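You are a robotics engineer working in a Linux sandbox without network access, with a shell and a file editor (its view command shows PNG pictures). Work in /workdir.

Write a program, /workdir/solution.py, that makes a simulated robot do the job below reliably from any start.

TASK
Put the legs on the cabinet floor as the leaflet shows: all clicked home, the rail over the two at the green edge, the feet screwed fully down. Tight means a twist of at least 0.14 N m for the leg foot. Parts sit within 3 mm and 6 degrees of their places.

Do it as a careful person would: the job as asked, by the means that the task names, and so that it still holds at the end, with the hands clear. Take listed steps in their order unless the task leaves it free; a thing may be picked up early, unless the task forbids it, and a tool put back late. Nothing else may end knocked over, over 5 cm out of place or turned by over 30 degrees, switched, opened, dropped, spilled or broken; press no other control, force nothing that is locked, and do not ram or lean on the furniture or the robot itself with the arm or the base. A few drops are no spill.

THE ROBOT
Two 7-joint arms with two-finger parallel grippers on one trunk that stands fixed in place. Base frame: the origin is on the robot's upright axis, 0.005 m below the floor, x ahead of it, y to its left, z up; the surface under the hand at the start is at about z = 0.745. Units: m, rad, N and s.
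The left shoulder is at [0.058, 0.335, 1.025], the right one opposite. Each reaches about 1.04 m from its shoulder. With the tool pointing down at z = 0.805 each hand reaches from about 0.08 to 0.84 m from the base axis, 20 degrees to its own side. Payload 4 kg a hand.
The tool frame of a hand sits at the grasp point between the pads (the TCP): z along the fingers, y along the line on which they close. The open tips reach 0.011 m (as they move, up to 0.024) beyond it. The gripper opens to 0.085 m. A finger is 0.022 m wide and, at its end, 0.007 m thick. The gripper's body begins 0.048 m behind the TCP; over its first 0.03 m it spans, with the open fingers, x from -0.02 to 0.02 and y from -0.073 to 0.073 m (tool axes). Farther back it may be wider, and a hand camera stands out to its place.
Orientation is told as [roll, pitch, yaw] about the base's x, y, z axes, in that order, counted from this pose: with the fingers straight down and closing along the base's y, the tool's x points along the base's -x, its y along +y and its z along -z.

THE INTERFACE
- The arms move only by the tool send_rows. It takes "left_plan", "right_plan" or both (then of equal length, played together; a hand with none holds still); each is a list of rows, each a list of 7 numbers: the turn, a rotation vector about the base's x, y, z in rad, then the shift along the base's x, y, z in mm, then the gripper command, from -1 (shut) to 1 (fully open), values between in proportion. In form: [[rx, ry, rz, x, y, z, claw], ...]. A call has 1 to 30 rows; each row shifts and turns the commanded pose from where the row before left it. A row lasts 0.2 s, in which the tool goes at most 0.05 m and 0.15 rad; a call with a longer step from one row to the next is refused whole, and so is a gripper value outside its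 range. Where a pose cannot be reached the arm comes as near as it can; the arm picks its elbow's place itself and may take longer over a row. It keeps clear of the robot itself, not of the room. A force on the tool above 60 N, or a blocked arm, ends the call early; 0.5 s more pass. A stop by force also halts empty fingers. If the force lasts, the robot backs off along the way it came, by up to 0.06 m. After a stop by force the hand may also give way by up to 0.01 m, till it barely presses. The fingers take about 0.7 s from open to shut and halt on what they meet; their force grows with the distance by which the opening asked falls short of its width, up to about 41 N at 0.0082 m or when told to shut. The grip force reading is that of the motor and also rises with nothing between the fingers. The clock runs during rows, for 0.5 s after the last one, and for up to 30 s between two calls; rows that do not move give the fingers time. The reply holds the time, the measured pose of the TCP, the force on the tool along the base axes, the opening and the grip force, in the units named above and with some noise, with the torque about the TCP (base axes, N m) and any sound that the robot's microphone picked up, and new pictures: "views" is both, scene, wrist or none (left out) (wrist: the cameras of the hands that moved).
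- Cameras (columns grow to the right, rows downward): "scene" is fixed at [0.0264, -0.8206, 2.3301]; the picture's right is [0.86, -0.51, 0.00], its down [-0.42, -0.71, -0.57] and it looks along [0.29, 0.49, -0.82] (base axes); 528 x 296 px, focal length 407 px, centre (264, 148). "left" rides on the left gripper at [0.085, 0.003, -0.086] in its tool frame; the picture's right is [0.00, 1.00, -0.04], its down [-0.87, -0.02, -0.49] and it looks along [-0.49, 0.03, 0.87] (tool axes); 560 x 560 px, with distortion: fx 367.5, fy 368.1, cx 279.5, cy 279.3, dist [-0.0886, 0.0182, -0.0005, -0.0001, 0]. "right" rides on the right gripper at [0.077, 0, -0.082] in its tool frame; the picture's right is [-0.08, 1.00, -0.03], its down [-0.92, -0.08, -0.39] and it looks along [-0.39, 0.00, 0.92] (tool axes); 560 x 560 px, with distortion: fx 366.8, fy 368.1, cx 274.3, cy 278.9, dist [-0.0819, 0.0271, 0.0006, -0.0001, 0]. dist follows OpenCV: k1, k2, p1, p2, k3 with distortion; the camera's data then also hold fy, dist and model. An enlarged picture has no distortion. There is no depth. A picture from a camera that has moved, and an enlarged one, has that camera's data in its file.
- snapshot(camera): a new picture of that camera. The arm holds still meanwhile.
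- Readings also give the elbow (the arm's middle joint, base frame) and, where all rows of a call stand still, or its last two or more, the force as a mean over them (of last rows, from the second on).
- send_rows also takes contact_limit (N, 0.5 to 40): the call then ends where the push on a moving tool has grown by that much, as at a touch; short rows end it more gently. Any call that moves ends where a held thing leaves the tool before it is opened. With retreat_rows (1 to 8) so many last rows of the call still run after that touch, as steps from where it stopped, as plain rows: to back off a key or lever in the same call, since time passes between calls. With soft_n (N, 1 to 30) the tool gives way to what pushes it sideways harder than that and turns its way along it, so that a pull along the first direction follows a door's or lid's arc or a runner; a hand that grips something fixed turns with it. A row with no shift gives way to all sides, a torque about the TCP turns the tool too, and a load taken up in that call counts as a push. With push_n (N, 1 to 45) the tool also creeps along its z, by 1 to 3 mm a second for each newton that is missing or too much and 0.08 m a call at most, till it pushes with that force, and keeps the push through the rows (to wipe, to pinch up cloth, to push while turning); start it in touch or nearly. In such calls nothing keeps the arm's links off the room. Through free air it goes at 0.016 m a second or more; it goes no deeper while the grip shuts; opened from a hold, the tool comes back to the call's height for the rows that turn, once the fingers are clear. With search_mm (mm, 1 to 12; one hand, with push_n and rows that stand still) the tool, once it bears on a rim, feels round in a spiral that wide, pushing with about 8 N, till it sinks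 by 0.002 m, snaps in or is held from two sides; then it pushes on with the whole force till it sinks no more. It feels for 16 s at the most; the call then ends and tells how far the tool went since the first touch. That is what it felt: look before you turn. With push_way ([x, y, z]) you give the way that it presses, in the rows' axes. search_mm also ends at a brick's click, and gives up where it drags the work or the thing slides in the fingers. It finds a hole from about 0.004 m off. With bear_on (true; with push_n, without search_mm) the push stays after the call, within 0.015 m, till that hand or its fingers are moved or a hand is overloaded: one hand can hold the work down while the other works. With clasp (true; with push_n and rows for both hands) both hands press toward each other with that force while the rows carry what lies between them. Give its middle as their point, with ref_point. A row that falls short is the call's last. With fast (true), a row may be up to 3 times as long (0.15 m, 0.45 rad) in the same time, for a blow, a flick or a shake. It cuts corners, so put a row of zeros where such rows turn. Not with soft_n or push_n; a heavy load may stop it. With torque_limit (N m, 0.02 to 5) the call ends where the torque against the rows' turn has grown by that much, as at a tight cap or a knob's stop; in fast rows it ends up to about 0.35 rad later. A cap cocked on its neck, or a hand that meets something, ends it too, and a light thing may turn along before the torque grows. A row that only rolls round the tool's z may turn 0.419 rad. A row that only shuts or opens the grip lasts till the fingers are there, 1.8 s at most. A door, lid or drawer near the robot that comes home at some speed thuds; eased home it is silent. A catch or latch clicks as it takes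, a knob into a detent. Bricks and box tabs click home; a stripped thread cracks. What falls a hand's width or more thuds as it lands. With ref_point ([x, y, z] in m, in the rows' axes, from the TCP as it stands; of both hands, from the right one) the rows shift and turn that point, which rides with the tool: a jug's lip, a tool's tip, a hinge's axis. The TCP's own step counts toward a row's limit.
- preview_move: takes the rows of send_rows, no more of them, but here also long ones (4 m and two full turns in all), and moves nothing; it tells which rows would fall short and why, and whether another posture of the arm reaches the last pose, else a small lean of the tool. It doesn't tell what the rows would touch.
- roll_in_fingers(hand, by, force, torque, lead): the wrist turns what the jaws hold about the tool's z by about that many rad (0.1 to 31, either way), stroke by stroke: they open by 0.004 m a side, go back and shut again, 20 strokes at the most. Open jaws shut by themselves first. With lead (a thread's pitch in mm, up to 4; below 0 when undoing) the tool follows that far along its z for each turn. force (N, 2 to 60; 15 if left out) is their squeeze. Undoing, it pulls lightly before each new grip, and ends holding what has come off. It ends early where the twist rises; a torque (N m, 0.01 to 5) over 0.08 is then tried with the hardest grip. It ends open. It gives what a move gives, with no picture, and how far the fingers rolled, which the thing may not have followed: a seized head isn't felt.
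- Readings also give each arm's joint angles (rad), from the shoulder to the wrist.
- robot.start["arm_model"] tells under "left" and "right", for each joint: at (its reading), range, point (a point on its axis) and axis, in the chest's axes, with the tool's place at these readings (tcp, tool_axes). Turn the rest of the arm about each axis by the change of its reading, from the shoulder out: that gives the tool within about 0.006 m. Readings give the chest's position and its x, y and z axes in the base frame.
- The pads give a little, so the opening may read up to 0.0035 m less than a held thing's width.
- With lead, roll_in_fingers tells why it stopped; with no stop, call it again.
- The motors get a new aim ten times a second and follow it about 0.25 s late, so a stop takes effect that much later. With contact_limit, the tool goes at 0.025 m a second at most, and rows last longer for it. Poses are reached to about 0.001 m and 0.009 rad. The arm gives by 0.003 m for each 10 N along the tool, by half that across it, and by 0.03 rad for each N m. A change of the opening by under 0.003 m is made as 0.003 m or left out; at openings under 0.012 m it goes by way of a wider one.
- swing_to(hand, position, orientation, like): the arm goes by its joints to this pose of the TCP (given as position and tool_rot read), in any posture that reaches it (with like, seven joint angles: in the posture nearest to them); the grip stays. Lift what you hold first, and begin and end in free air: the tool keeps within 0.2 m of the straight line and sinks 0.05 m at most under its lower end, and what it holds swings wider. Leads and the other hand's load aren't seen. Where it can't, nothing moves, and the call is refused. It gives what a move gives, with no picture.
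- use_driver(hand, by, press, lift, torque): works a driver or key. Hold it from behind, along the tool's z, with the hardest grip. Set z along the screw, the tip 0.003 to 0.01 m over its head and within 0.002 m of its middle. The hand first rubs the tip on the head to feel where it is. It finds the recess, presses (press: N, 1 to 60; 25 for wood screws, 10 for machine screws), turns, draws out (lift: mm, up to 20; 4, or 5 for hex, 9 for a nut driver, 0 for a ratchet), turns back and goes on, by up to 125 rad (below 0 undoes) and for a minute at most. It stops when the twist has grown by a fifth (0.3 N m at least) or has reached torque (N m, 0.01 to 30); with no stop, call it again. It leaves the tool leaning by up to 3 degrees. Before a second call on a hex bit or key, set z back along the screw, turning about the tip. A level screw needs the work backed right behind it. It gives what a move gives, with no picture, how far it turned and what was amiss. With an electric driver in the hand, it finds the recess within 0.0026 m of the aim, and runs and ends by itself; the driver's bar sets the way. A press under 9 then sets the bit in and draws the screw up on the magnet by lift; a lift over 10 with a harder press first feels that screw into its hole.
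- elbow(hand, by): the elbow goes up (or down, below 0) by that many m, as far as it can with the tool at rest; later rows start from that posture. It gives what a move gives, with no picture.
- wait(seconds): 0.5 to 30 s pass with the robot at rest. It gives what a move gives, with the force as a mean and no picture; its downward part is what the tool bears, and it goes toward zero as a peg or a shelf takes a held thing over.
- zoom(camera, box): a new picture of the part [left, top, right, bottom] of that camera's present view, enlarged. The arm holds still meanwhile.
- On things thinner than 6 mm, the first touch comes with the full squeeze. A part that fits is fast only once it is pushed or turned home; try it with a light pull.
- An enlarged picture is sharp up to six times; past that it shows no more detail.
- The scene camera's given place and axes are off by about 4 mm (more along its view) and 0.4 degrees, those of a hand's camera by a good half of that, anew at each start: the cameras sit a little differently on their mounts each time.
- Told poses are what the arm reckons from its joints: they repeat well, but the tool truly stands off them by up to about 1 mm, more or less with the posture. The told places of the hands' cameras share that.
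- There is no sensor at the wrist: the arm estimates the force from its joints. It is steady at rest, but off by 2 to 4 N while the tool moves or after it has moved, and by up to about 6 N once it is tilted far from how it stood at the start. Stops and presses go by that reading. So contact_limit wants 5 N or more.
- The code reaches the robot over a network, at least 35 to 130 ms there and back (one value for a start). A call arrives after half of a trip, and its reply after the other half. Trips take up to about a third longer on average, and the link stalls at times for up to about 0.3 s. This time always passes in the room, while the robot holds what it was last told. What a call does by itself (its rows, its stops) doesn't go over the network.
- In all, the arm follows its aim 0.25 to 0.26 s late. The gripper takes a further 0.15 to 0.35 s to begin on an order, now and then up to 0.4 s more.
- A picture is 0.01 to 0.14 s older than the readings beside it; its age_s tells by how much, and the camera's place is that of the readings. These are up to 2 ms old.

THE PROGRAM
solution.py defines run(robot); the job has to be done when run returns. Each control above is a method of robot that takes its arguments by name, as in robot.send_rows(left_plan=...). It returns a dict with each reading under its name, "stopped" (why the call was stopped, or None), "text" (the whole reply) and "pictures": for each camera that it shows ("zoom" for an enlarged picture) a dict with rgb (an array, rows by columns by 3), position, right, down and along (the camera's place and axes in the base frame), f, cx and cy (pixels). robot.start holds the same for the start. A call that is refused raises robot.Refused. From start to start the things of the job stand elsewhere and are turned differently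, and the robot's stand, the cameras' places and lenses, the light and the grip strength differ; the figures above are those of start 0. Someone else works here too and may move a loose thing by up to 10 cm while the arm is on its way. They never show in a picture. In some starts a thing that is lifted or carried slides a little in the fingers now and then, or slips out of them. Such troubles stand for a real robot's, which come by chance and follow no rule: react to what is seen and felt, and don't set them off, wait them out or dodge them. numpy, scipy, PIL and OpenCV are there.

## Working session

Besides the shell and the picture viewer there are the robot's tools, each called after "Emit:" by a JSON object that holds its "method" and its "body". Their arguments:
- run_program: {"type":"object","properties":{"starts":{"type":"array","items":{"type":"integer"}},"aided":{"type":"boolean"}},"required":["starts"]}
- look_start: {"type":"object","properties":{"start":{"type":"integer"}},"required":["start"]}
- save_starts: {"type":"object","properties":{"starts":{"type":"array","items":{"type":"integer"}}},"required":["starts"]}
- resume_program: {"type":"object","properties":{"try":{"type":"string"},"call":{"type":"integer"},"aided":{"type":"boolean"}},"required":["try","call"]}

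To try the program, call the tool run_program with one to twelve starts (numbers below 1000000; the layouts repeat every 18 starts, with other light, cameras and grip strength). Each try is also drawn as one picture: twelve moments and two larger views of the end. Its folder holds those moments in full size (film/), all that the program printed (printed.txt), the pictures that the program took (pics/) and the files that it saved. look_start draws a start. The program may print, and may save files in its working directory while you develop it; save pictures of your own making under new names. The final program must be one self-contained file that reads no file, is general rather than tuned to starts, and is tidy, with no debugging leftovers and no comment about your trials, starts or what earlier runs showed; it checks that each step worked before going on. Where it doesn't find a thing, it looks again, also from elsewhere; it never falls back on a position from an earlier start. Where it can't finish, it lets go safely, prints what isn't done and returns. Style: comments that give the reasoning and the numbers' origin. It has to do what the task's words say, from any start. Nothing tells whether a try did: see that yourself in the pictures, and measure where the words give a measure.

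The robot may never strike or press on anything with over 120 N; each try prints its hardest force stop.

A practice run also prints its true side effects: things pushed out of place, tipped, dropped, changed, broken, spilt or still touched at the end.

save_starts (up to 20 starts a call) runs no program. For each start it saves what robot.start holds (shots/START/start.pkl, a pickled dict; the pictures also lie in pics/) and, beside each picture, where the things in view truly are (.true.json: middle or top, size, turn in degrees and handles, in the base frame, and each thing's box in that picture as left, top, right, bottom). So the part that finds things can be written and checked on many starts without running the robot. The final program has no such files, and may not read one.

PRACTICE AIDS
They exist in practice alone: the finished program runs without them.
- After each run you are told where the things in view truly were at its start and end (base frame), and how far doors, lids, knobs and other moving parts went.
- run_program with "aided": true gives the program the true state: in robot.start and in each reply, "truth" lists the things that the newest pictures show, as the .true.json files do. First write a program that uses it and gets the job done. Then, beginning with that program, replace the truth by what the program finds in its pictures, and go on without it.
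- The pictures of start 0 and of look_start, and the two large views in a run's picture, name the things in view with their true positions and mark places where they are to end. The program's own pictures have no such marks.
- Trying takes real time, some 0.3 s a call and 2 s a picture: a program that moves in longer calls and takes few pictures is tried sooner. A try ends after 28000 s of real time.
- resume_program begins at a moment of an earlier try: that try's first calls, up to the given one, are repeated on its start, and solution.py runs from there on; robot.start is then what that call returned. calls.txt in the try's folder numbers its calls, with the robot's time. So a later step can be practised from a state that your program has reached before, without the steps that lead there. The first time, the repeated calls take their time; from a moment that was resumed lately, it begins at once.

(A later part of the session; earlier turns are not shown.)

View /workdir/tmp/a.png

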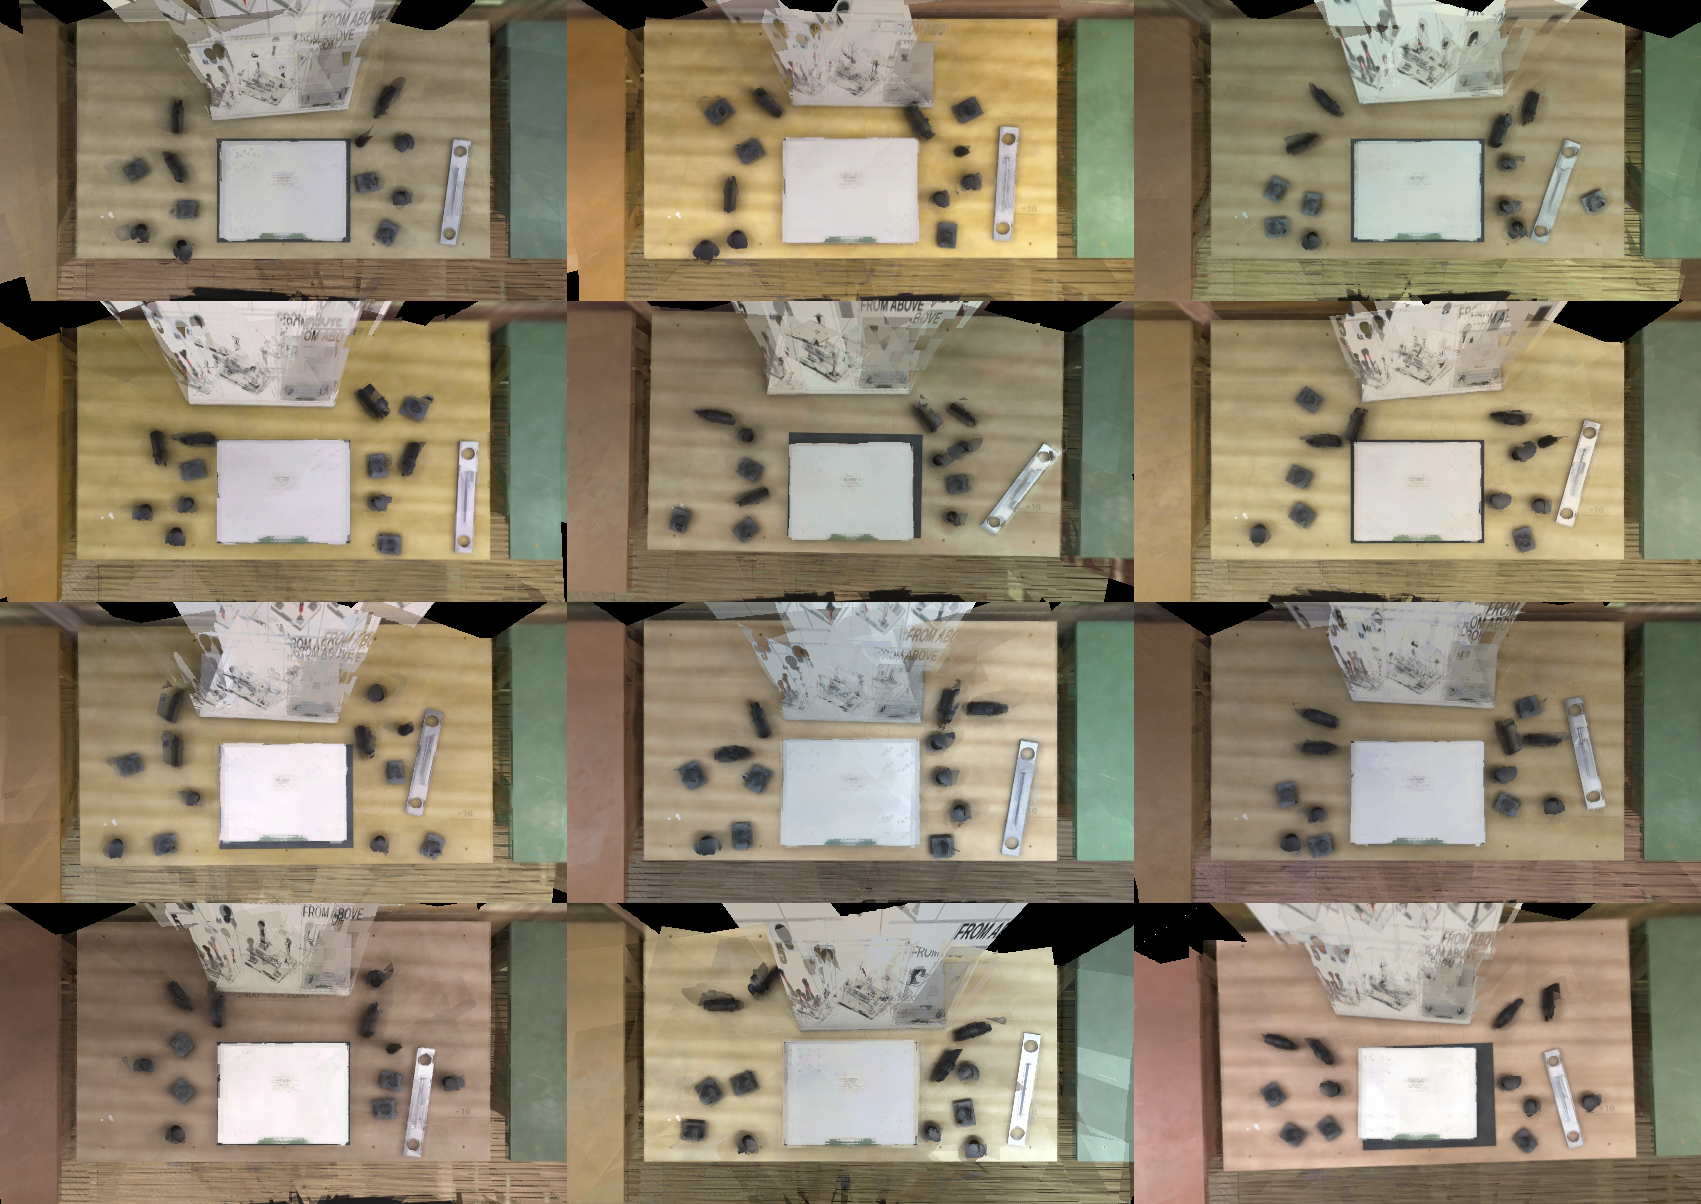

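```bash
cd /workdir && ls && ls src tmp runs && cat src/00_head.py src/10_shapes.py
```

```text
lib0.py
pics
runs
shots
solution.py
src
start0
tmp
runs:
002_start0
004_start0
005_start0
006_start0
007_start0
008_start0
009_start1
010_start0
010_start10
010_start11
010_start12
010_start2
010_start3
010_start4
010_start5
010_start6
010_start7
010_start8
010_start9

src:
00_head.py
10_shapes.py
20_vision.py
30_motion.py

tmp:
10l.png
10r.png
11l.png
11r.png
12l.png
12r.png
13l.png
13r.png
15l.png
15r.png
16l.png
16r.png
1l.png
1r.png
2l.png
2r.png
3l.png
3r.png
7l.png
7r.png
8l.png
8r.png
9l.png
9r.png
a.png
b.png
cal.py
cal0.npy
cal0.pkl
cal1.pkl
cal10.pkl
cal11.pkl
cal12.pkl
cal2.pkl
cal3.pkl
cal4.pkl
cal5.pkl
cal6.pkl
cal7.pkl
cal8.pkl
cal9.pkl
collect.py
geo.py
geo2.py
mont.py
o_foot1.png
o_foot2.png
o_foot3.png
o_foot4.png
o_holder1.png
o_holder2.png
o_leg1.png
o_leg2.png
o_rail1.png
o_rail2.png
o_rail3.png
off.py
scenes1.png
scenes2.png
t1.py
tr.py
"""Put four legs on a cabinet floor: holders, legs, plinth rail, feet.

The order is the leaflet's. The panel's sixteen holes calibrate both hand
cameras and give the size of the kit; all parts are then found by fitting
their known outlines to hand camera pictures. Each part is looked at before
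it is taken, again in the fingers, and is checked when it is in place. After
a mishap the table is surveyed anew and the step is done again.

Poses are 4 x 4 matrices in the base frame. Units: m, rad, N.
"""
import itertools
from collections import namedtuple

import cv2
import numpy as np
from numpy.linalg import inv, norm
from scipy.optimize import least_squares
from scipy.spatial.transform import Rotation

MM = 0.001
DEG = np.pi / 180
UP = np.array([0.0, 0.0, 1.0])
DOWNWARD = np.diag([-1.0, 1.0, -1.0, 1.0])  # the tool at roll = pitch = yaw = 0


class Mishap(Exception):
    """A step did not go as planned; the caller looks again and retries."""


# ------------------------------------------------------------------ poses

def frame(position=(0, 0, 0), rotvec=(0, 0, 0)):
    pose = np.eye(4)
    pose[:3, :3] = cv2.Rodrigues(np.asarray(rotvec, float))[0]
    pose[:3, 3] = position
    return pose


def spin(angle):
    return frame(rotvec=UP * angle)


def rise(height):
    return frame(UP * height)


def apply(pose, points):
    return np.asarray(points) @ pose[:3, :3].T + pose[:3, 3]


def about(point, rotvec):
    """The motion that turns about a point."""
    return frame(point, rotvec) @ frame(-np.asarray(point))


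def rotvec_of(pose):
    return Rotation.from_matrix(pose[:3, :3]).as_rotvec()


def unit(vectors):
    return vectors / (norm(vectors, axis=-1, keepdims=True) + 1e-12)


def angle_between(a, b):
    return float(np.arccos(np.clip(a @ b, -1, 1)))


def shortest_turn(a, b):
    """The rotation vector that takes direction a to direction b."""
    return unit(np.cross(a, b)) * angle_between(a, b)


def wrap(angle):
    return (angle + np.pi) % (2 * np.pi) - np.pi


def apart(a, b):
    return norm(a[:3, 3] - b[:3, 3])


def level_grid(half_x, half_y, step):
    """Level offsets on a grid, as an array of rows x columns x 3."""
    xs, ys = (np.arange(-round(half / step), round(half / step) + 1) * step
              for half in (half_x, half_y))
    x, y = np.meshgrid(xs, ys, indexing="ij")
    return np.stack([x, y, 0 * x], axis=-1)


# ----------------------------------------------------------------- shapes
# The kit's measures are in mm for a panel of the size on its label, 368 x 284,
# and come from close-up pictures. All parts of a kit share one scale factor.
# A part's z is its axis, from its lowest point, as it stands when mounted.
# The panel's origin is the middle of its top; y points away from the green edge.

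PANEL_HALF, PANEL_THICKNESS, MAT_THICKNESS = (184, 142), 16, 3
SITES = [(-125, -90), (125, -90), (-125, 90), (125, 90)]  # green edge first
PEGS = [(-26, -20), (26, -20), (-26, 20), (26, 20)]
HOLES = np.array([(x + dx, y + dy, 0) for x, y in SITES for dx, dy in PEGS]) * MM
# Height of each part's origin over the panel when it is home: the pegs are 9
# long, the socket's floor 5 thick, the leg's collar at 62, its shoulder at 86.
SEAT = {"holder": -9, "leg": 5, "rail": 5 + 62, "foot": 5 + 86}
THREAD_PITCH = 2.5


class Piece:
    """A convex piece: its vertices, and a box or cylinder round them."""

    def __init__(self, vertices, is_round=False):
        self.vertices, self.is_round = np.asarray(vertices, float), is_round
        low, high = self.vertices.min(0), self.vertices.max(0)
        self.middle, self.half = (low + high) / 2, (high - low) / 2

    def distance(self, points):
        offset = points - self.middle
        out = np.abs(offset) - self.half
        if self.is_round:
            radial = np.hypot(offset[:, 0], offset[:, 1]) - self.half[0]
            out = np.column_stack([radial, out[:, 2]])
        return norm(np.maximum(out, 0), axis=1) + np.minimum(out.max(1), 0)


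# solids: what it is made of; dark: those that show as one dark silhouette;
# faces: flat outlines that show from above (from its +z) whatever lies behind.
Shape = namedtuple("Shape", "solids dark faces")


def make_shapes(scale):
    def box(half_x, half_y, low, high):
        corners = itertools.product((-half_x, half_x), (-half_y, half_y), {low, high})
        return Piece(np.array(list(corners)) * scale * MM)

    def lathe(*profile, at=(0, 0), sides=40):
        angles = np.arange(sides) * 2 * np.pi / sides
        points = [(at[0] + r * np.cos(a), at[1] + r * np.sin(a), z)
                  for r, z in profile for a in angles]
        return Piece(np.array(points) * scale * MM, is_round=True)

    # The plate's edges are rounded, so it shows a little under 70 x 56 x 5.
    holder = [box(34.8, 27.8, 10.3, 13.2), lathe((21.7, 14), (21.7, 34))]
    holder += [lathe((2, 0), (3.5, 2), (3.5, 10), at=peg, sides=10) for peg in PEGS]
    stem = [lathe((15, 0), (16.5, 1.5), (16.5, 60)), lathe((16.5, 54), (21, 59), (21, 62))]
    neck = lathe((16.5, 62), (16.5, 82), (13, 86))
    thread = lathe((11, 86), (11, 101), (7, 105))
    leg = stem + [neck, thread]
    leg_top = [lathe((16.5, 71), (16.5, 82), (13, 86)), thread]  # over the rail
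    foot = [lathe((16.5, 0), (16.5, 22)), lathe((27.8, 23), (27.8, 34))]
    rail_holes = [lathe((18, 9), at=(x, 0)) for x in (-125, 125)]
    return {
        "holder": Shape(holder, holder, [lathe((21.7, 34)), lathe((18.7, 34))]),
        "leg": Shape(leg, leg, []),
        "leg top": Shape(leg_top, leg_top, []),
        "foot": Shape(foot, foot, []),
        "rail": Shape([box(160, 26, 0, 9), box(75, 7, 9, 21)], [],
                      [box(159.5, 25.8, 9, 9)] + rail_holes),
        "panel": Shape([box(*PANEL_HALF, -PANEL_THICKNESS, 0)], [], [box(*PANEL_HALF, 0, 0)]),
        "holes": Shape([], [], [lathe((3.5, 0), at=peg, sides=16) for peg in PEGS]),
    }


class Thing:
    def __init__(self, kind, shape, pose):
        self.kind, self.shape, self.pose = kind, shape, pose

    def at(self, pose):
        return Thing(self.kind, self.shape, pose)

    def vertices(self):
        return apply(self.pose, np.vstack([p.vertices for p in self.shape.solids]))

    def middle(self):
        own = np.vstack([p.vertices for p in self.shape.solids])
        return apply(self.pose, (own.min(0) + own.max(0)) / 2)

    def tilt(self):
        return angle_between(self.pose[:3, 2], UP)

    def distance(self, points):
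        own = (points - self.pose[:3, 3]) @ self.pose[:3, :3]
        return np.min([piece.distance(own) for piece in self.shape.solids], axis=0)


# The gripper, in tool axes.
FULL_GAP, PAD_HALF = 0.085, 0.011


def tip_reach(gap):
    """How far the tips stand beyond the TCP. The fingers swing on links of
    57 mm, which gives the data sheet's 11 mm when open and 24 mm at most."""
    return 0.024 - 0.057 + np.sqrt(0.057 ** 2 - (gap / 2 - 0.0063) ** 2)


def gripper_hulls(gap):
    """Convex vertex sets that cover the gripper in its own camera's picture."""
    y, z = gap / 2, tip_reach(gap)
    finger = [(PAD_HALF, y, z), (PAD_HALF, y + 0.007, z), (0.008, y + 0.014, z - 0.012),
              (PAD_HALF, y, z - 0.04), (PAD_HALF, y + 0.018, z - 0.04)]
    links = [(0.018, y - 0.002, z - 0.042), (0.018, y + 0.034, z - 0.042),
             (0.018, 0.073, -0.09), (0.018, 0.004, -0.09)]
    palm = [(0.02, 0, -0.048), (0.02, 0.04, -0.048), (0.035, 0, -0.08), (0.035, 0.04, -0.08)]
    return [np.vstack([np.array(hull) * (flip, side, 1) for flip in (-1, 1)])
            for hull in (finger, links, palm) for side in (-1, 1)]


def gripper_balls(gap, width=None):
    """Balls (x, y, z, radius) that cover the hand as it shuts from gap to width."""
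    y, z = gap / 2, tip_reach(gap if width is None else width)
    half = [(x, y + 0.0035, z - back, 0.004) for x in (-0.0075, 0, 0.0075)
            for back in (0.0035, 0.011)]
    half += [(x, y + r, z - back, r) for x in (-0.004, 0.004)
             for back, r in ((0.02, 0.008), (0.031, 0.009), (0.043, 0.011))]
    half += [(0, y + 0.018, z - 0.06, 0.019), (0, y, z - 0.063, 0.021),
             (0, 0.055, -0.065, 0.02), (0, 0.052, -0.088, 0.022),
             (0.068, 0.032, -0.143, 0.028)]  # the last: the wrist's sensor bar
    balls = [(x, side * y, z, r) for x, y, z, r in half for side in (-1, 1)]
    balls += [(0.088, 0, -0.098, 0.03), (0.06, 0, -0.11, 0.018),  # camera and bracket
              (-0.046, 0, -0.09, 0.027), (-0.046, 0, -0.112, 0.027)]  # cable box
    balls += [(0, 0, -0.095, 0.044)]
    balls += [(0, 0, -back, 0.054) for back in np.arange(0.14, 0.33, 0.035)]  # wrist
    return np.array(balls)
```

```bash
cd /workdir && cat src/20_vision.py
```

```text
# ----------------------------------------------------------------- vision

def sample(image, pixels):
    """Image values at an array of pixel places (a x b x 2), 0 outside."""
    return cv2.remap(image, pixels.astype(np.float32), None, cv2.INTER_LINEAR)


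class View:
    """One picture of a hand's camera, with the hand's state at that time."""

    def __init__(self, picture, hand_name, tool, gap, correction):
        self.hand_name, self.tool, self.gap = hand_name, tool, gap
        self.rgb = np.asarray(picture["rgb"], np.uint8)
        self.told = frame(picture["position"])
        self.told[:3, :3] = np.column_stack([picture[k] for k in ("right", "down", "along")])
        self.focal = np.array([picture["f"], picture.get("fy", picture["f"])])
        self.centre = np.array([picture["cx"], picture["cy"]])
        self.dist = np.array(picture.get("dist", np.zeros(5)), float)
        self.tones = {}
        self.correct(correction)

    def correct(self, correction):
        """Set the camera's true pose, and mask what the gripper hides."""
        self.pose = self.told @ correction
        self.eye = self.pose[:3, 3]
        clear = np.pad(np.ones(np.array(self.rgb.shape[:2]) - 2, np.uint8), 1)
        for hull in gripper_hulls(self.gap):
            pixels = self.project(apply(self.tool, hull)).astype(np.int32)
            cv2.fillConvexPoly(clear, cv2.convexHull(pixels), 0)
        self.clear = cv2.erode(clear, np.ones((7, 7), np.uint8))

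    def project(self, points, pose=None):
        pose = self.pose if pose is None else pose
        local = (points - pose[:3, 3]) @ pose[:3, :3]
        depth = np.maximum(local[..., 2], 0.005)
        x, y = local[..., 0] / depth, local[..., 1] / depth
        k1, k2, p1, p2, k3 = self.dist
        r = np.minimum(x * x + y * y, 2.5)  # the polynomial holds only in the picture
        gain = 1 + r * (k1 + r * (k2 + r * k3))
        bent = [x * gain + 2 * p1 * x * y + p2 * (r + 2 * x * x),
                y * gain + 2 * p2 * x * y + p1 * (r + 2 * y * y)]
        return np.stack(bent, axis=-1) * self.focal + self.centre

    def on_plane(self, pixels, height):
        """Where the rays through these pixels meet a level plane."""
        bent = ((pixels - self.centre) / self.focal).reshape(-1, 1, 2)
        flat = cv2.undistortPoints(bent, np.eye(3), self.dist)[:, 0]
        rays = np.column_stack([flat, np.ones(len(flat))]) @ self.pose[:3, :3].T
        return self.eye + rays * (height - self.eye[2]) / np.minimum(rays[:, 2:], -0.05)

    def shows(self, points):
        return sample(self.clear, self.project(points)[None])[0] > 0

    def cover(self, things, margin=5):
        """The mask of the pixels that these things take up."""
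        mask = np.zeros_like(self.clear)
        for thing in things:
            for piece in thing.shape.solids:
                rim, _ = Cone(self, thing, piece).points(0.01)
                cv2.fillPoly(mask, [self.project(rim).astype(np.int32)], 1)
        return cv2.dilate(mask, np.ones((2 * margin + 1,) * 2, np.uint8))


class Cone:
    """The rays from a camera that graze a convex piece."""

    def __init__(self, view, thing, piece):
        vertices = apply(thing.pose, piece.vertices)
        local = (vertices - view.eye) @ view.pose[:3, :3]
        flat = (local[:, :2] / np.maximum(local[:, 2:], 0.005)).astype(np.float32)
        self.eye = view.eye
        self.corners = vertices[cv2.convexHull(flat, returnPoints=False)[:, 0]]
        self.sides = np.roll(self.corners, -1, axis=0) - self.corners
        self.normals = unit(np.cross(self.sides, self.corners - self.eye))

    def points(self, spacing):
        """Evenly spaced points of the outline, and their outward normals."""
        lengths = norm(np.cross(self.sides, unit(self.corners - self.eye)), axis=1) + 1e-9
        ends = np.cumsum(lengths)
        count = max(3, int(ends[-1] / spacing))
        along = (np.arange(count) + 0.5) * ends[-1] / count
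        i = np.searchsorted(ends, along)
        share = 1 - (ends[i] - along) / lengths[i]
        return self.corners[i] + self.sides[i] * share[:, None], self.normals[i]

    def holds(self, points, margin):
        return ((points - self.eye) @ self.normals.T).max(1) < margin


def outline(view, layers, spacing, with_faces=True):
    """The edges that things should show: points, outward normals, and whether
    the inside is dark. layers holds lists of things, the nearest list first.
    The dark pieces of a layer merge into one silhouette."""
    found, nearer = [(np.zeros((0, 3)), np.zeros((0, 3)), np.zeros(0, bool))], []
    for things in layers:
        dark = [Cone(view, t, p) for t in things for p in t.shape.dark]
        faces = [Cone(view, t, p) for t in things for p in t.shape.faces
                 if with_faces and unit(view.eye - t.pose[:3, 3]) @ t.pose[:3, 2] > 0.3]
        for cone in dark + faces:
            points, normals = cone.points(spacing)
            is_dark = cone in dark
            keep = np.ones(len(points), bool)
            for other in nearer:
                keep &= ~other.holds(points, 1.5 * MM)
            for other in dark if is_dark else []:
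                if other is not cone:
                    keep &= ~other.holds(points + normals * 0.5 * MM, 0)
            found.append((points[keep], normals[keep], np.full(keep.sum(), is_dark)))
        if things is not layers[-1]:
            nearer += [Cone(view, t, p) for t in things for p in t.shape.solids]
    return [np.concatenate(column) for column in zip(*found)]


def find_edges(view, layers, reach):
    """Search across each expected edge, up to reach either way. Returns the
    points, normals, offsets found (nan for none) and the size of a pixel there."""
    points, normals, dark = outline(view, layers, 2 * MM)
    if len(points):
        shown = view.shows(points + normals * MM) & view.shows(points - normals * MM)
        points, normals, dark = points[shown], normals[shown], dark[shown]
    if not len(points):
        return points, normals, np.zeros(0), np.zeros(0)
    pixel = (points - view.eye) @ view.pose[:3, 2] / view.focal[0]
    span = max(reach / np.median(pixel), 2.5)
    steps = np.arange(-int(2 * span) - 3, int(2 * span) + 4) / 2
    offsets = pixel[:, None] * steps
    places = view.project(points[:, None] + normals[:, None] * offsets[..., None])
    # The root evens out the grain, and weighs edges in shade like those in light.
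    values = sample(cv2.GaussianBlur(np.sqrt(view.rgb, dtype=np.float32), (0, 0), 0.8), places)
    change = values[:, 4:] - values[:, :-4]
    strength = norm(change, axis=2) * sample(view.clear, places)[:, 2:-2]
    strength[dark[:, None] & (change[..., 0] < 0)] *= 0.3  # seldom is the ground darker
    before, here, after = strength[:, :-2], strength[:, 1:-1], strength[:, 2:]
    peaks = (here >= before) & (here > after) & (here > 0.45)  # well over the grain
    merit = peaks * np.sqrt(here) * np.exp(-0.5 * (steps[3:-3] / span) ** 2)
    best = np.arange(len(points)), merit.argmax(1)
    bend = np.minimum(before[best] - 2 * here[best] + after[best], -1e-6)
    found = (steps[3:-3][best[1]] + 0.25 * (before[best] - after[best]) / bend) * pixel
    return points, normals, np.where(merit[best] > 0, found, np.nan), pixel


def fit_edges(views, layers, axes, spread, reach):
    """Move things as one body till their edges lie on those in the pictures.

    spread: how far they may be off along and about the axes of the pose axes.
    Returns the motion, and the share of the expected edges that was found."""
    spread, state, motion, share = np.asarray(spread, float), np.zeros(6), np.eye(4), 0.0
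    for shrink in (1, 0.7, 0.5, 0.3, 0.2, 0.1, 0.05):
        moved = [[t.at(motion @ t.pose) for t in things] for things in layers]
        edges = [find_edges(view, moved, reach * shrink) for view in views]
        points, normals, offsets, pixel = (np.concatenate(c) for c in zip(*edges))
        seen = ~np.isnan(offsets)
        if seen.sum() < 15:
            return motion, 0.0
        points, normals, offsets, pixel = points[seen], normals[seen], offsets[seen], pixel[seen]
        local, normals = apply(inv(axes), points) - state[:3], normals @ axes[:3, :3]
        slopes = np.hstack([normals, np.cross(local, normals)]) * spread
        tolerance = np.maximum(np.maximum(pixel, 0.5 * MM), reach * shrink / 2)
        step = np.zeros(6)
        for _ in range(5):
            # Neighbouring points share their errors, so each counts as good to 1 mm.
            weights = 1 / (1 + ((offsets - slopes @ step) / tolerance) ** 2) ** 2 / MM ** 2
            step = np.linalg.solve((slopes.T * weights) @ slopes + np.eye(6),
                                   (slopes.T * weights) @ offsets - state / (spread + 1e-12))
        state += step * spread
        motion = axes @ frame(state[:3], state[3:]) @ inv(axes)
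        share = (np.abs(offsets - slopes @ step) < 1.5 * tolerance).sum() / len(seen)
    return motion, share


def match_outline(views, candidates, shifts, tone, band):
    """Coarse search: for each candidate, the shift at which the tone lies just
    inside its outline and not just outside. Returns (score up to 1, the
    shifted thing) for each, the best first."""
    ranked = []
    for thing in candidates:
        total, count, most = np.zeros(len(shifts)), np.zeros(len(shifts)), 1
        for view in views:
            points, normals, _ = outline(view, [[thing]], 1.5 * band, not thing.shape.dark)
            if not len(points):
                continue
            # Over small shifts the picture of each point moves in proportion.
            at = view.project(points)
            drift = [(view.project(points + axis * MM) - at) / MM for axis in np.eye(3)[:2]]
            moves = np.tensordot(shifts[:, :2], drift, 1)
            inside, outside = (sample(view.tones[tone], view.project(points + normals * d) + moves)
                               for d in (-band, band))
            known = np.minimum(inside[..., 1], outside[..., 1]) / 255
            total += (known * (inside[..., 0].astype(float) - outside[..., 0])).sum(1) / 255
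            count += known.sum(1)
            most = max(most, len(points))
        scores = total / np.maximum(count, 0.8 * most)  # a scrap of outline proves little
        best = scores.argmax()
        ranked.append((scores[best], thing.at(frame(shifts[best]) @ thing.pose)))
    return sorted(ranked, key=lambda entry: -entry[0])


def dark_spots(view):
    """The middles (pixels) of small, compact, dark spots on a pale ground."""
    grey = cv2.GaussianBlur(view.rgb.mean(2, dtype=np.float32), (0, 0), 0.7)
    ground = cv2.morphologyEx(grey, cv2.MORPH_CLOSE, np.ones((21, 21), np.uint8))
    depth = 1 - grey / np.maximum(ground, 1)
    count, labels, stats, _ = cv2.connectedComponentsWithStats((depth > 0.33).astype(np.uint8))
    spots = []
    for i in range(1, count):
        x, y, width, height, area = stats[i]
        if not (6 <= area <= 300 and area > 0.5 * width * height and min(x, y) > 2):
            continue
        window = np.s_[y - 2:y + height + 2, x - 2:x + width + 2]
        if view.clear[window].all() and ground[window].min() > 70:
            near = cv2.dilate((labels[window] == i).astype(np.uint8), np.ones((3, 3), np.uint8))
            # Clipped, so that the shading inside a hole does not pull its middle aside.
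            m = cv2.moments(np.clip((depth[window] - 0.15) / 0.35, 0, 1) * near)
            spots.append((x - 2 + m["m10"] / m["m00"], y - 2 + m["m01"] / m["m00"]))
    return np.array(spots).reshape(-1, 2)


def match_hole_pattern(view, height):
    """The panel's pose (up to a half turn) and scale from one picture, or None.

    Each pair of spots is tried as two neighbouring holes. Places in the plane
    are complex numbers here, so that one factor both turns and scales."""
    pixels = dark_spots(view)
    if len(pixels) < 11:
        return None
    spots = view.on_plane(pixels, height)[:, :2] @ (1, 1j)
    holes = HOLES[:, :2] @ (1, 1j)
    best, most = None, 10  # more than two sites' worth of holes
    for a, b in itertools.combinations(spots, 2):
        first_guess = (b - a) / (holes[1] - holes[0])
        if not 0.8 < abs(first_guess) < 1.2:
            continue
        for hole in holes[::2]:
            factor, origin = first_guess, a - first_guess * hole
            for tolerance in (10 * MM, 4 * MM):
                gaps = np.abs(spots[:, None] - (origin + factor * holes))
                hit = gaps.min(0) < tolerance
                if hit.sum() < 7:
                    break
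                factor, origin = np.polyfit(holes[hit], spots[gaps.argmin(0)[hit]], 1)
            if hit.sum() > most:
                most = hit.sum()
                best = frame((origin.real, origin.imag, height), UP * np.angle(factor)), abs(factor)
    return best


def calibrate(views, panel, scale):
    """Adjust the panel's pose, the kit's scale and both cameras' seats to the
    holes seen in all views. Returns the pose, the scale and {hand: correction}."""
    names = sorted({view.hand_name for view in views})
    spots = [dark_spots(view) for view in views]
    # From the robot's data: a camera sits some 3 mm and 0.25 degrees off, and
    # the tool stands up to 1 mm off its told place, anew in each posture.
    spread = np.concatenate([[1, 1, 1, 1, 1], np.tile([3 * MM] * 3 + [0.25 * DEG] * 3, len(names)),
                             np.full(3 * len(views), 0.4 * MM)])

    def unpack(state):
        seats = state[5:5 + 6 * len(names)].reshape(-1, 2, 3)
        return (panel @ frame(state[:3], UP * state[3]), scale + state[4],
                {name: frame(*seat) for name, seat in zip(names, seats)})

    def expected(state):
        pose, size, seats = unpack(state)
        slips = state[5 + 6 * len(names):].reshape(-1, 3)
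        return [view.project(apply(pose, HOLES * size) + slip, view.told @ seats[view.hand_name])
                for view, slip in zip(views, slips)]

    def misfit(state, pairs):
        errors = [(at[hit] - seen).ravel() for at, (hit, seen) in zip(expected(state), pairs)]
        return np.concatenate([np.concatenate(errors) / 0.3, state / spread])  # 0.3 px a hole

    state = np.zeros(len(spread))
    for tolerance in (18, 6, 1.5):  # px; the first is half the way to the next hole
        pairs = []
        for at, seen in zip(expected(state), spots):
            seen = np.vstack([seen, (1e6, 1e6)])
            gaps = norm(seen[:, None] - at, axis=2)
            hit = gaps.min(0) < tolerance
            pairs.append((hit, seen[gaps.argmin(0)[hit]]))
        state = least_squares(misfit, state, args=(pairs,), loss="soft_l1", f_scale=2,
                              x_scale=MM).x
    if sum(hit.sum() for hit, _ in pairs) < 6 * len(views):
        raise Mishap("the panel's holes do not agree between the pictures")
    return unpack(state)
```

```bash
cd /workdir && cat src/30_motion.py tmp/collect.py tmp/off.py tmp/tr.py tmp/mont.py
```

```text
# ------------------------------------------------------------------- arms

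ROW_SHIFT, ROW_TURN, MOST_ROWS = 0.045, 0.14, 30  # just inside send_rows' limits
# stretch: shoulder to wrist; roll, bend, twist: joints 5 to 7, signed as on the left arm.
Posture = namedtuple("Posture", "stretch roll bend twist joints")


def lean_and_yaw(tool):
    """Split a tool's orientation into a yaw and the lean that follows it."""
    lean = shortest_turn(-UP, tool[:3, 2])
    level = frame(rotvec=-lean) @ tool @ DOWNWARD
    return lean, np.arctan2(level[1, 0], level[0, 0])


def tool_pose(position, yaw, lean=(0, 0, 0)):
    return frame(position, lean) @ spin(yaw) @ DOWNWARD


class Link:
    """The robot, with its newest readings and the sounds heard so far."""

    def __init__(self, robot):
        self.robot, self.readings, self.sounds = robot, robot.start, []

    def call(self, control, **arguments):
        try:
            reply = getattr(self.robot, control)(**arguments)
        except self.robot.Refused as refusal:
            raise Mishap(f"{control} was refused: {refusal}") from refusal
        if "left_position" in reply:
            self.readings = reply
        if reply.get("heard"):
            self.sounds.append(str(reply["heard"]))
        return reply


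class Hand:
    def __init__(self, link, name):
        self.link, self.name = link, name
        self.side = 1 if name == "left" else -1
        model = link.robot.start["arm_model"][name]
        shoulder, elbow, wrist = np.array(model["point"])[[1, 3, 5]]
        self.shoulder = shoulder + link.readings["chest position"]
        self.upper_arm, self.forearm = norm(elbow - shoulder), norm(wrist - elbow)
        self.tool_length = norm(model["tcp"] - wrist)
        self.full_stretch = self.upper_arm + self.forearm - 3 * MM  # elbow still bent by 10 degrees
        self.claw = 1.0
        self.correction = np.eye(4)  # of the camera's told pose
        self.load = None  # the thing held, with its pose in tool axes
        self.camera = inv(self.pose()) @ self.look().told

    def read(self, key):
        return np.array(self.link.readings[f"{self.name}_{key}"], float)

    def gap(self):
        return float(self.read("finger_gap"))

    def pose(self):
        turn = Rotation.from_euler("xyz", self.read("tool_rot")).as_rotvec()
        return frame(self.read("position"), turn) @ DOWNWARD

    def look(self):
        picture = self.link.call("snapshot", camera=self.name)["pictures"][self.name]
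        return View(picture, self.name, self.pose(), self.gap(), self.correction)

    def to_wrist(self, tool):
        return tool[:3, 3] - self.tool_length * tool[:3, 2] - self.shoulder

    def bearing(self, point):
        return np.arctan2(point[1] - self.shoulder[1], point[0] - self.shoulder[0])

    def posture(self, tool):
        """The arm's posture at a tool pose, with the elbow straight up."""
        wrist = self.to_wrist(tool)
        stretch, a, b = norm(wrist), self.upper_arm, self.forearm
        at_shoulder, at_wrist = (
            np.arccos(np.clip((stretch ** 2 + p * p - q * q) / (2 * stretch * p), -1, 1))
            for p, q in ((a, b), (b, a)))
        slope, outward = np.arcsin(wrist[2] / stretch), unit(wrist * (1, 1, 0))
        forearm = outward * np.cos(slope - at_wrist) + UP * np.sin(slope - at_wrist)
        elbow_axis, wrist_axis = np.cross(UP, outward), unit(np.cross(forearm, tool[:3, 2]))
        roll = np.arctan2(np.cross(elbow_axis, wrist_axis) @ forearm, elbow_axis @ wrist_axis)
        bend = angle_between(forearm, tool[:3, 2])
        twist = np.arctan2(-wrist_axis @ tool[:3, 0], -wrist_axis @ tool[:3, 1])
        joints = [-self.side * np.arctan2(wrist[1], wrist[0]), np.pi / 2 - slope - at_shoulder, 0,
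                  at_shoulder + at_wrist, self.side * roll, bend, self.side * twist]
        return Posture(stretch, roll, bend, twist, [float(angle) for angle in joints])

    def leaned(self, tool, stretch, pivot=None):
        """The pose, leaned about pivot (the TCP) just enough to need no more stretch."""
        pivot = tool[:3, 3] if pivot is None else pivot
        step = about(pivot, unit(np.cross(pivot - self.shoulder, UP)) * 0.25 * DEG)
        for _ in range(240):
            if norm(self.to_wrist(tool)) <= stretch:
                break
            tool = step @ tool
        return tool

    def viewpoint(self, target, distance, turn=0.0, lean=(0, 0, 0)):
        """A tool pose that shows target 14 degrees above the picture's middle,
        clear of the fingers. At turn 0 the camera is on the hand's far side:
        joint 7 is then mid range, and leaning out for reach steepens the view."""
        pose = tool_pose((0, 0, 0), self.bearing(target) + np.pi + turn, lean)
        sight = np.array([0, -np.sin(14 * DEG), np.cos(14 * DEG)]) * distance
        pose[:3, 3] = target - apply(pose @ self.camera, sight)
        return self.leaned(pose, self.full_stretch - 0.03, target)

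    def send(self, rows, **options):
        reply = self.link.call("send_rows", **{f"{self.name}_plan": rows}, **options)
        if self.load is not None and self.claw < 0 and self.gap() < 5 * MM:
            raise Mishap(f"the {self.load.kind} slipped out of the fingers")
        return reply

    def follow(self, poses, **options):
        """Go through these poses in straight lines. Returns why it stopped, or None."""
        rows, here = [], self.pose()
        for pose in poses:
            shift, turn = pose[:3, 3] - here[:3, 3], rotvec_of(pose @ inv(here))
            count = int(max(norm(shift) / ROW_SHIFT, norm(turn) / ROW_TURN)) + 1
            rows += [[*(turn / count).tolist(), *(shift / count / MM).tolist(), self.claw]] * count
            here = pose
        for first in range(0, len(rows), MOST_ROWS):
            stopped = self.send(rows[first:first + MOST_ROWS], **options)["stopped"]
            if stopped:
                return stopped
        return None

    def move(self, *poses, **options):
        """Like follow, for moves that should meet nothing."""
        stopped = self.follow(poses, **options)
        if stopped:
            raise Mishap(stopped)
        if apart(self.pose(), poses[-1]) > 6 * MM:
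            raise Mishap(f"the {self.name} arm fell short")

    def stay(self, rows, **options):
        return self.send([[0.0] * 6 + [self.claw]] * rows, **options)

    def set_gap(self, gap):
        self.claw = float(np.clip(2 * gap / FULL_GAP - 1, -1, 1))
        self.stay(1)

    def swing(self, tool):
        """Go by the joints, which also brings the elbow back up."""
        angles = Rotation.from_matrix((tool @ DOWNWARD)[:3, :3]).as_euler("xyz")
        self.link.call("swing_to", hand=self.name, position=tool[:3, 3].tolist(),
                       orientation=angles.tolist(), like=self.posture(tool).joints)

    def route(self, goal, height, straighten=False):
        """Poses up to height, across, and down to goal. The hand yaws the way
        round that keeps joint 7 in its range. With straighten it points straight
        down in mid-way, which keeps the wrist from passing through its stretch."""
        start = self.pose()
        (lean_a, yaw_a), (lean_b, yaw_b) = lean_and_yaw(start), lean_and_yaw(goal)
        a, b = (np.append(p[:2, 3], max(p[2, 3], height)) for p in (start, goal))
        stretch = max(self.full_stretch - 0.015, *(norm(self.to_wrist(p)) for p in (start, goal)))

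        def line(p, q):
            return np.linspace(p, q, int(np.ceil(norm(q - p) / 0.04)) + 1)[1:]

        def poses(yaw):
            swing = 2 * (norm(lean_a) + norm(lean_b)) if straighten else norm(lean_b - lean_a)
            count = int(max(norm(b - a) / 0.04, np.hypot(yaw, swing) / 0.125)) + 1
            way = [tool_pose(p, yaw_a, lean_a) for p in line(start[:3, 3], a)]
            for t in np.arange(1, count + 1) / count:
                shares = np.maximum([1 - 2 * t, 2 * t - 1], 0) if straighten else (1 - t, t)
                way.append(tool_pose(a + (b - a) * t, yaw_a + yaw * t,
                                     lean_a * shares[0] + lean_b * shares[1]))
            way += [tool_pose(p, yaw_b, lean_b) for p in line(b, goal[:3, 3])]
            return [self.leaned(pose, stretch + 1e-6) for pose in way]

        yaw = wrap(yaw_b - yaw_a)
        way = poses(yaw)
        twists = [self.side * self.read("joint angles")[6]] + [self.posture(p).twist for p in way]
        windings = round(np.unwrap(twists)[-1] / (2 * np.pi))
        return poses(yaw + 2 * np.pi * windings) if windings else way


import pickle
def run(robot):
    link=Link(robot); hands=[Hand(link,'left'),Hand(link,'right')]
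    park=lambda h: tool_pose((0.36,h.side*0.52,1.08),h.bearing((0.36,h.side*0.52))+np.pi)
    out=dict(cal=[],sur=[],truth={})
    def look(h):
        r=link.call("snapshot", camera=h.name)
        for t in r['truth']: out['truth'][(t['name'],tuple(t['centre']))]=t
        a=(r["pictures"][h.name], h.name, h.pose(), h.gap()); return a
    hands[1].swing(park(hands[1]))
    h=hands[0]; h.swing(h.viewpoint(np.array([0.56,0.03,0.76]),0.45)); a=look(h); out['first']=a
    panel,s=match_hole_pattern(View(*a,np.eye(4)),0.76); c=panel[:3,3]
    for h in hands:
        b=h.bearing(c); rad=np.array([np.cos(b),np.sin(b),0])
        for d,turn,lean in [(0.38,-2.4,0),(0.38,-1.2,0.4),(0.30,0,0),(0.38,1.2,-0.4),(0.38,2.4,0)]:
            h.move(*h.route(h.viewpoint(c,d,turn,rad*lean),0.95)); out['cal'].append(look(h))
            print(h.name,h.read('joint angles'),np.round(h.posture(h.pose()).joints,2),h.read('position'))
        for x,y in [(0.45,0.3),(0.65,0.3),(0.85,0.3),(0.85,0.52),(0.65,0.52),(0.45,0.52)]:
            h.move(*h.route(h.viewpoint(np.array([x,c[1]+h.side*y,0.745]),0.42),1.03)); out['sur'].append(look(h))
            print(h.name,h.read('joint angles'),np.round(h.posture(h.pose()).joints,2),h.read('position'))
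        h.swing(park(h))
    pickle.dump(out,open('data.pkl','wb')); print('\n'*40+' '*3000)
import glob,pickle,sys,time
for f in sorted(glob.glob('/workdir/src/[0-8]*.py')): exec(compile(open(f).read(),f,'exec'))
np.set_printoptions(suppress=True,precision=3,linewidth=200)
def data(s):
    return pickle.load(open(sorted(glob.glob(f'/workdir/runs/*_start{s}/data.pkl'))[-1],'rb'))
def mosaic(ims,cols,out='/workdir/tmp/a.png'):
    ims=list(ims)
    while len(ims)%cols: ims.append(ims[0]*0)
    cv2.imwrite(out,np.vstack([np.hstack(ims[i:i+cols]) for i in range(0,len(ims),cols)]))
import json,pickle,sys
def truth(s):
    out=[];seen=set()
    for c in ('scene','left','right'):
        for t in json.load(open(f'/workdir/shots/{s}/pics/000_{c}.true.json'))['things']:
            k=(t['name'],tuple(t['centre']))
            if k not in seen: seen.add(k); out.append(t)
    return out
if __name__=='__main__':
  for s in map(int,sys.argv[1:]):
    T=truth(s); d=pickle.load(open(f'shots/{s}/start.pkl','rb'))
    print('==',s,len(T),d['left_position'],d['right_position'],d['chest position'][2])
    for n in ['cabinet floor panel','leaflet','plinth rail','knock-in leg holder','cabinet leg','leg foot']:
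        L=[t for t in T if t['name']==n]
        if L: print('  ',n[-6:],L[0]['size'],L[0]['foot_top_z'],' '.join('(%.2f,%.2f|%d,%d)'%(t['centre'][0],t['centre'][1],t['yaw'],t['tilt']) for t in L))
    o=[t['name'] for t in T if t['name'] not in ['cabinet floor panel','leaflet','plinth rail','knock-in leg holder','cabinet leg','leg foot']]
    if o: print(o)
import sys,cv2,numpy as np
out=sys.argv[1]; cols=int(sys.argv[2]); sz=int(sys.argv[3]); ims=[]
for f in sys.argv[4:]:
    im=cv2.imread(f); h,w=im.shape[:2]; k=sz/max(h,w); im=cv2.resize(im,None,fx=k,fy=k,interpolation=cv2.INTER_AREA if k<1 else cv2.INTER_CUBIC)
    cv2.putText(im,f.split('/')[-1][:-4],(3,14),0,0.45,(0,0,255),1); ims.append(im)
H=max(i.shape[0] for i in ims); W=max(i.shape[1] for i in ims)
ims=[np.pad(i,((0,H-i.shape[0]),(0,W-i.shape[1]),(0,0))) for i in ims]
while len(ims)%cols: ims.append(ims[0]*0)
cv2.imwrite(out,np.vstack([np.hstack(ims[i:i+cols]) for i in range(0,len(ims),cols)]))
```

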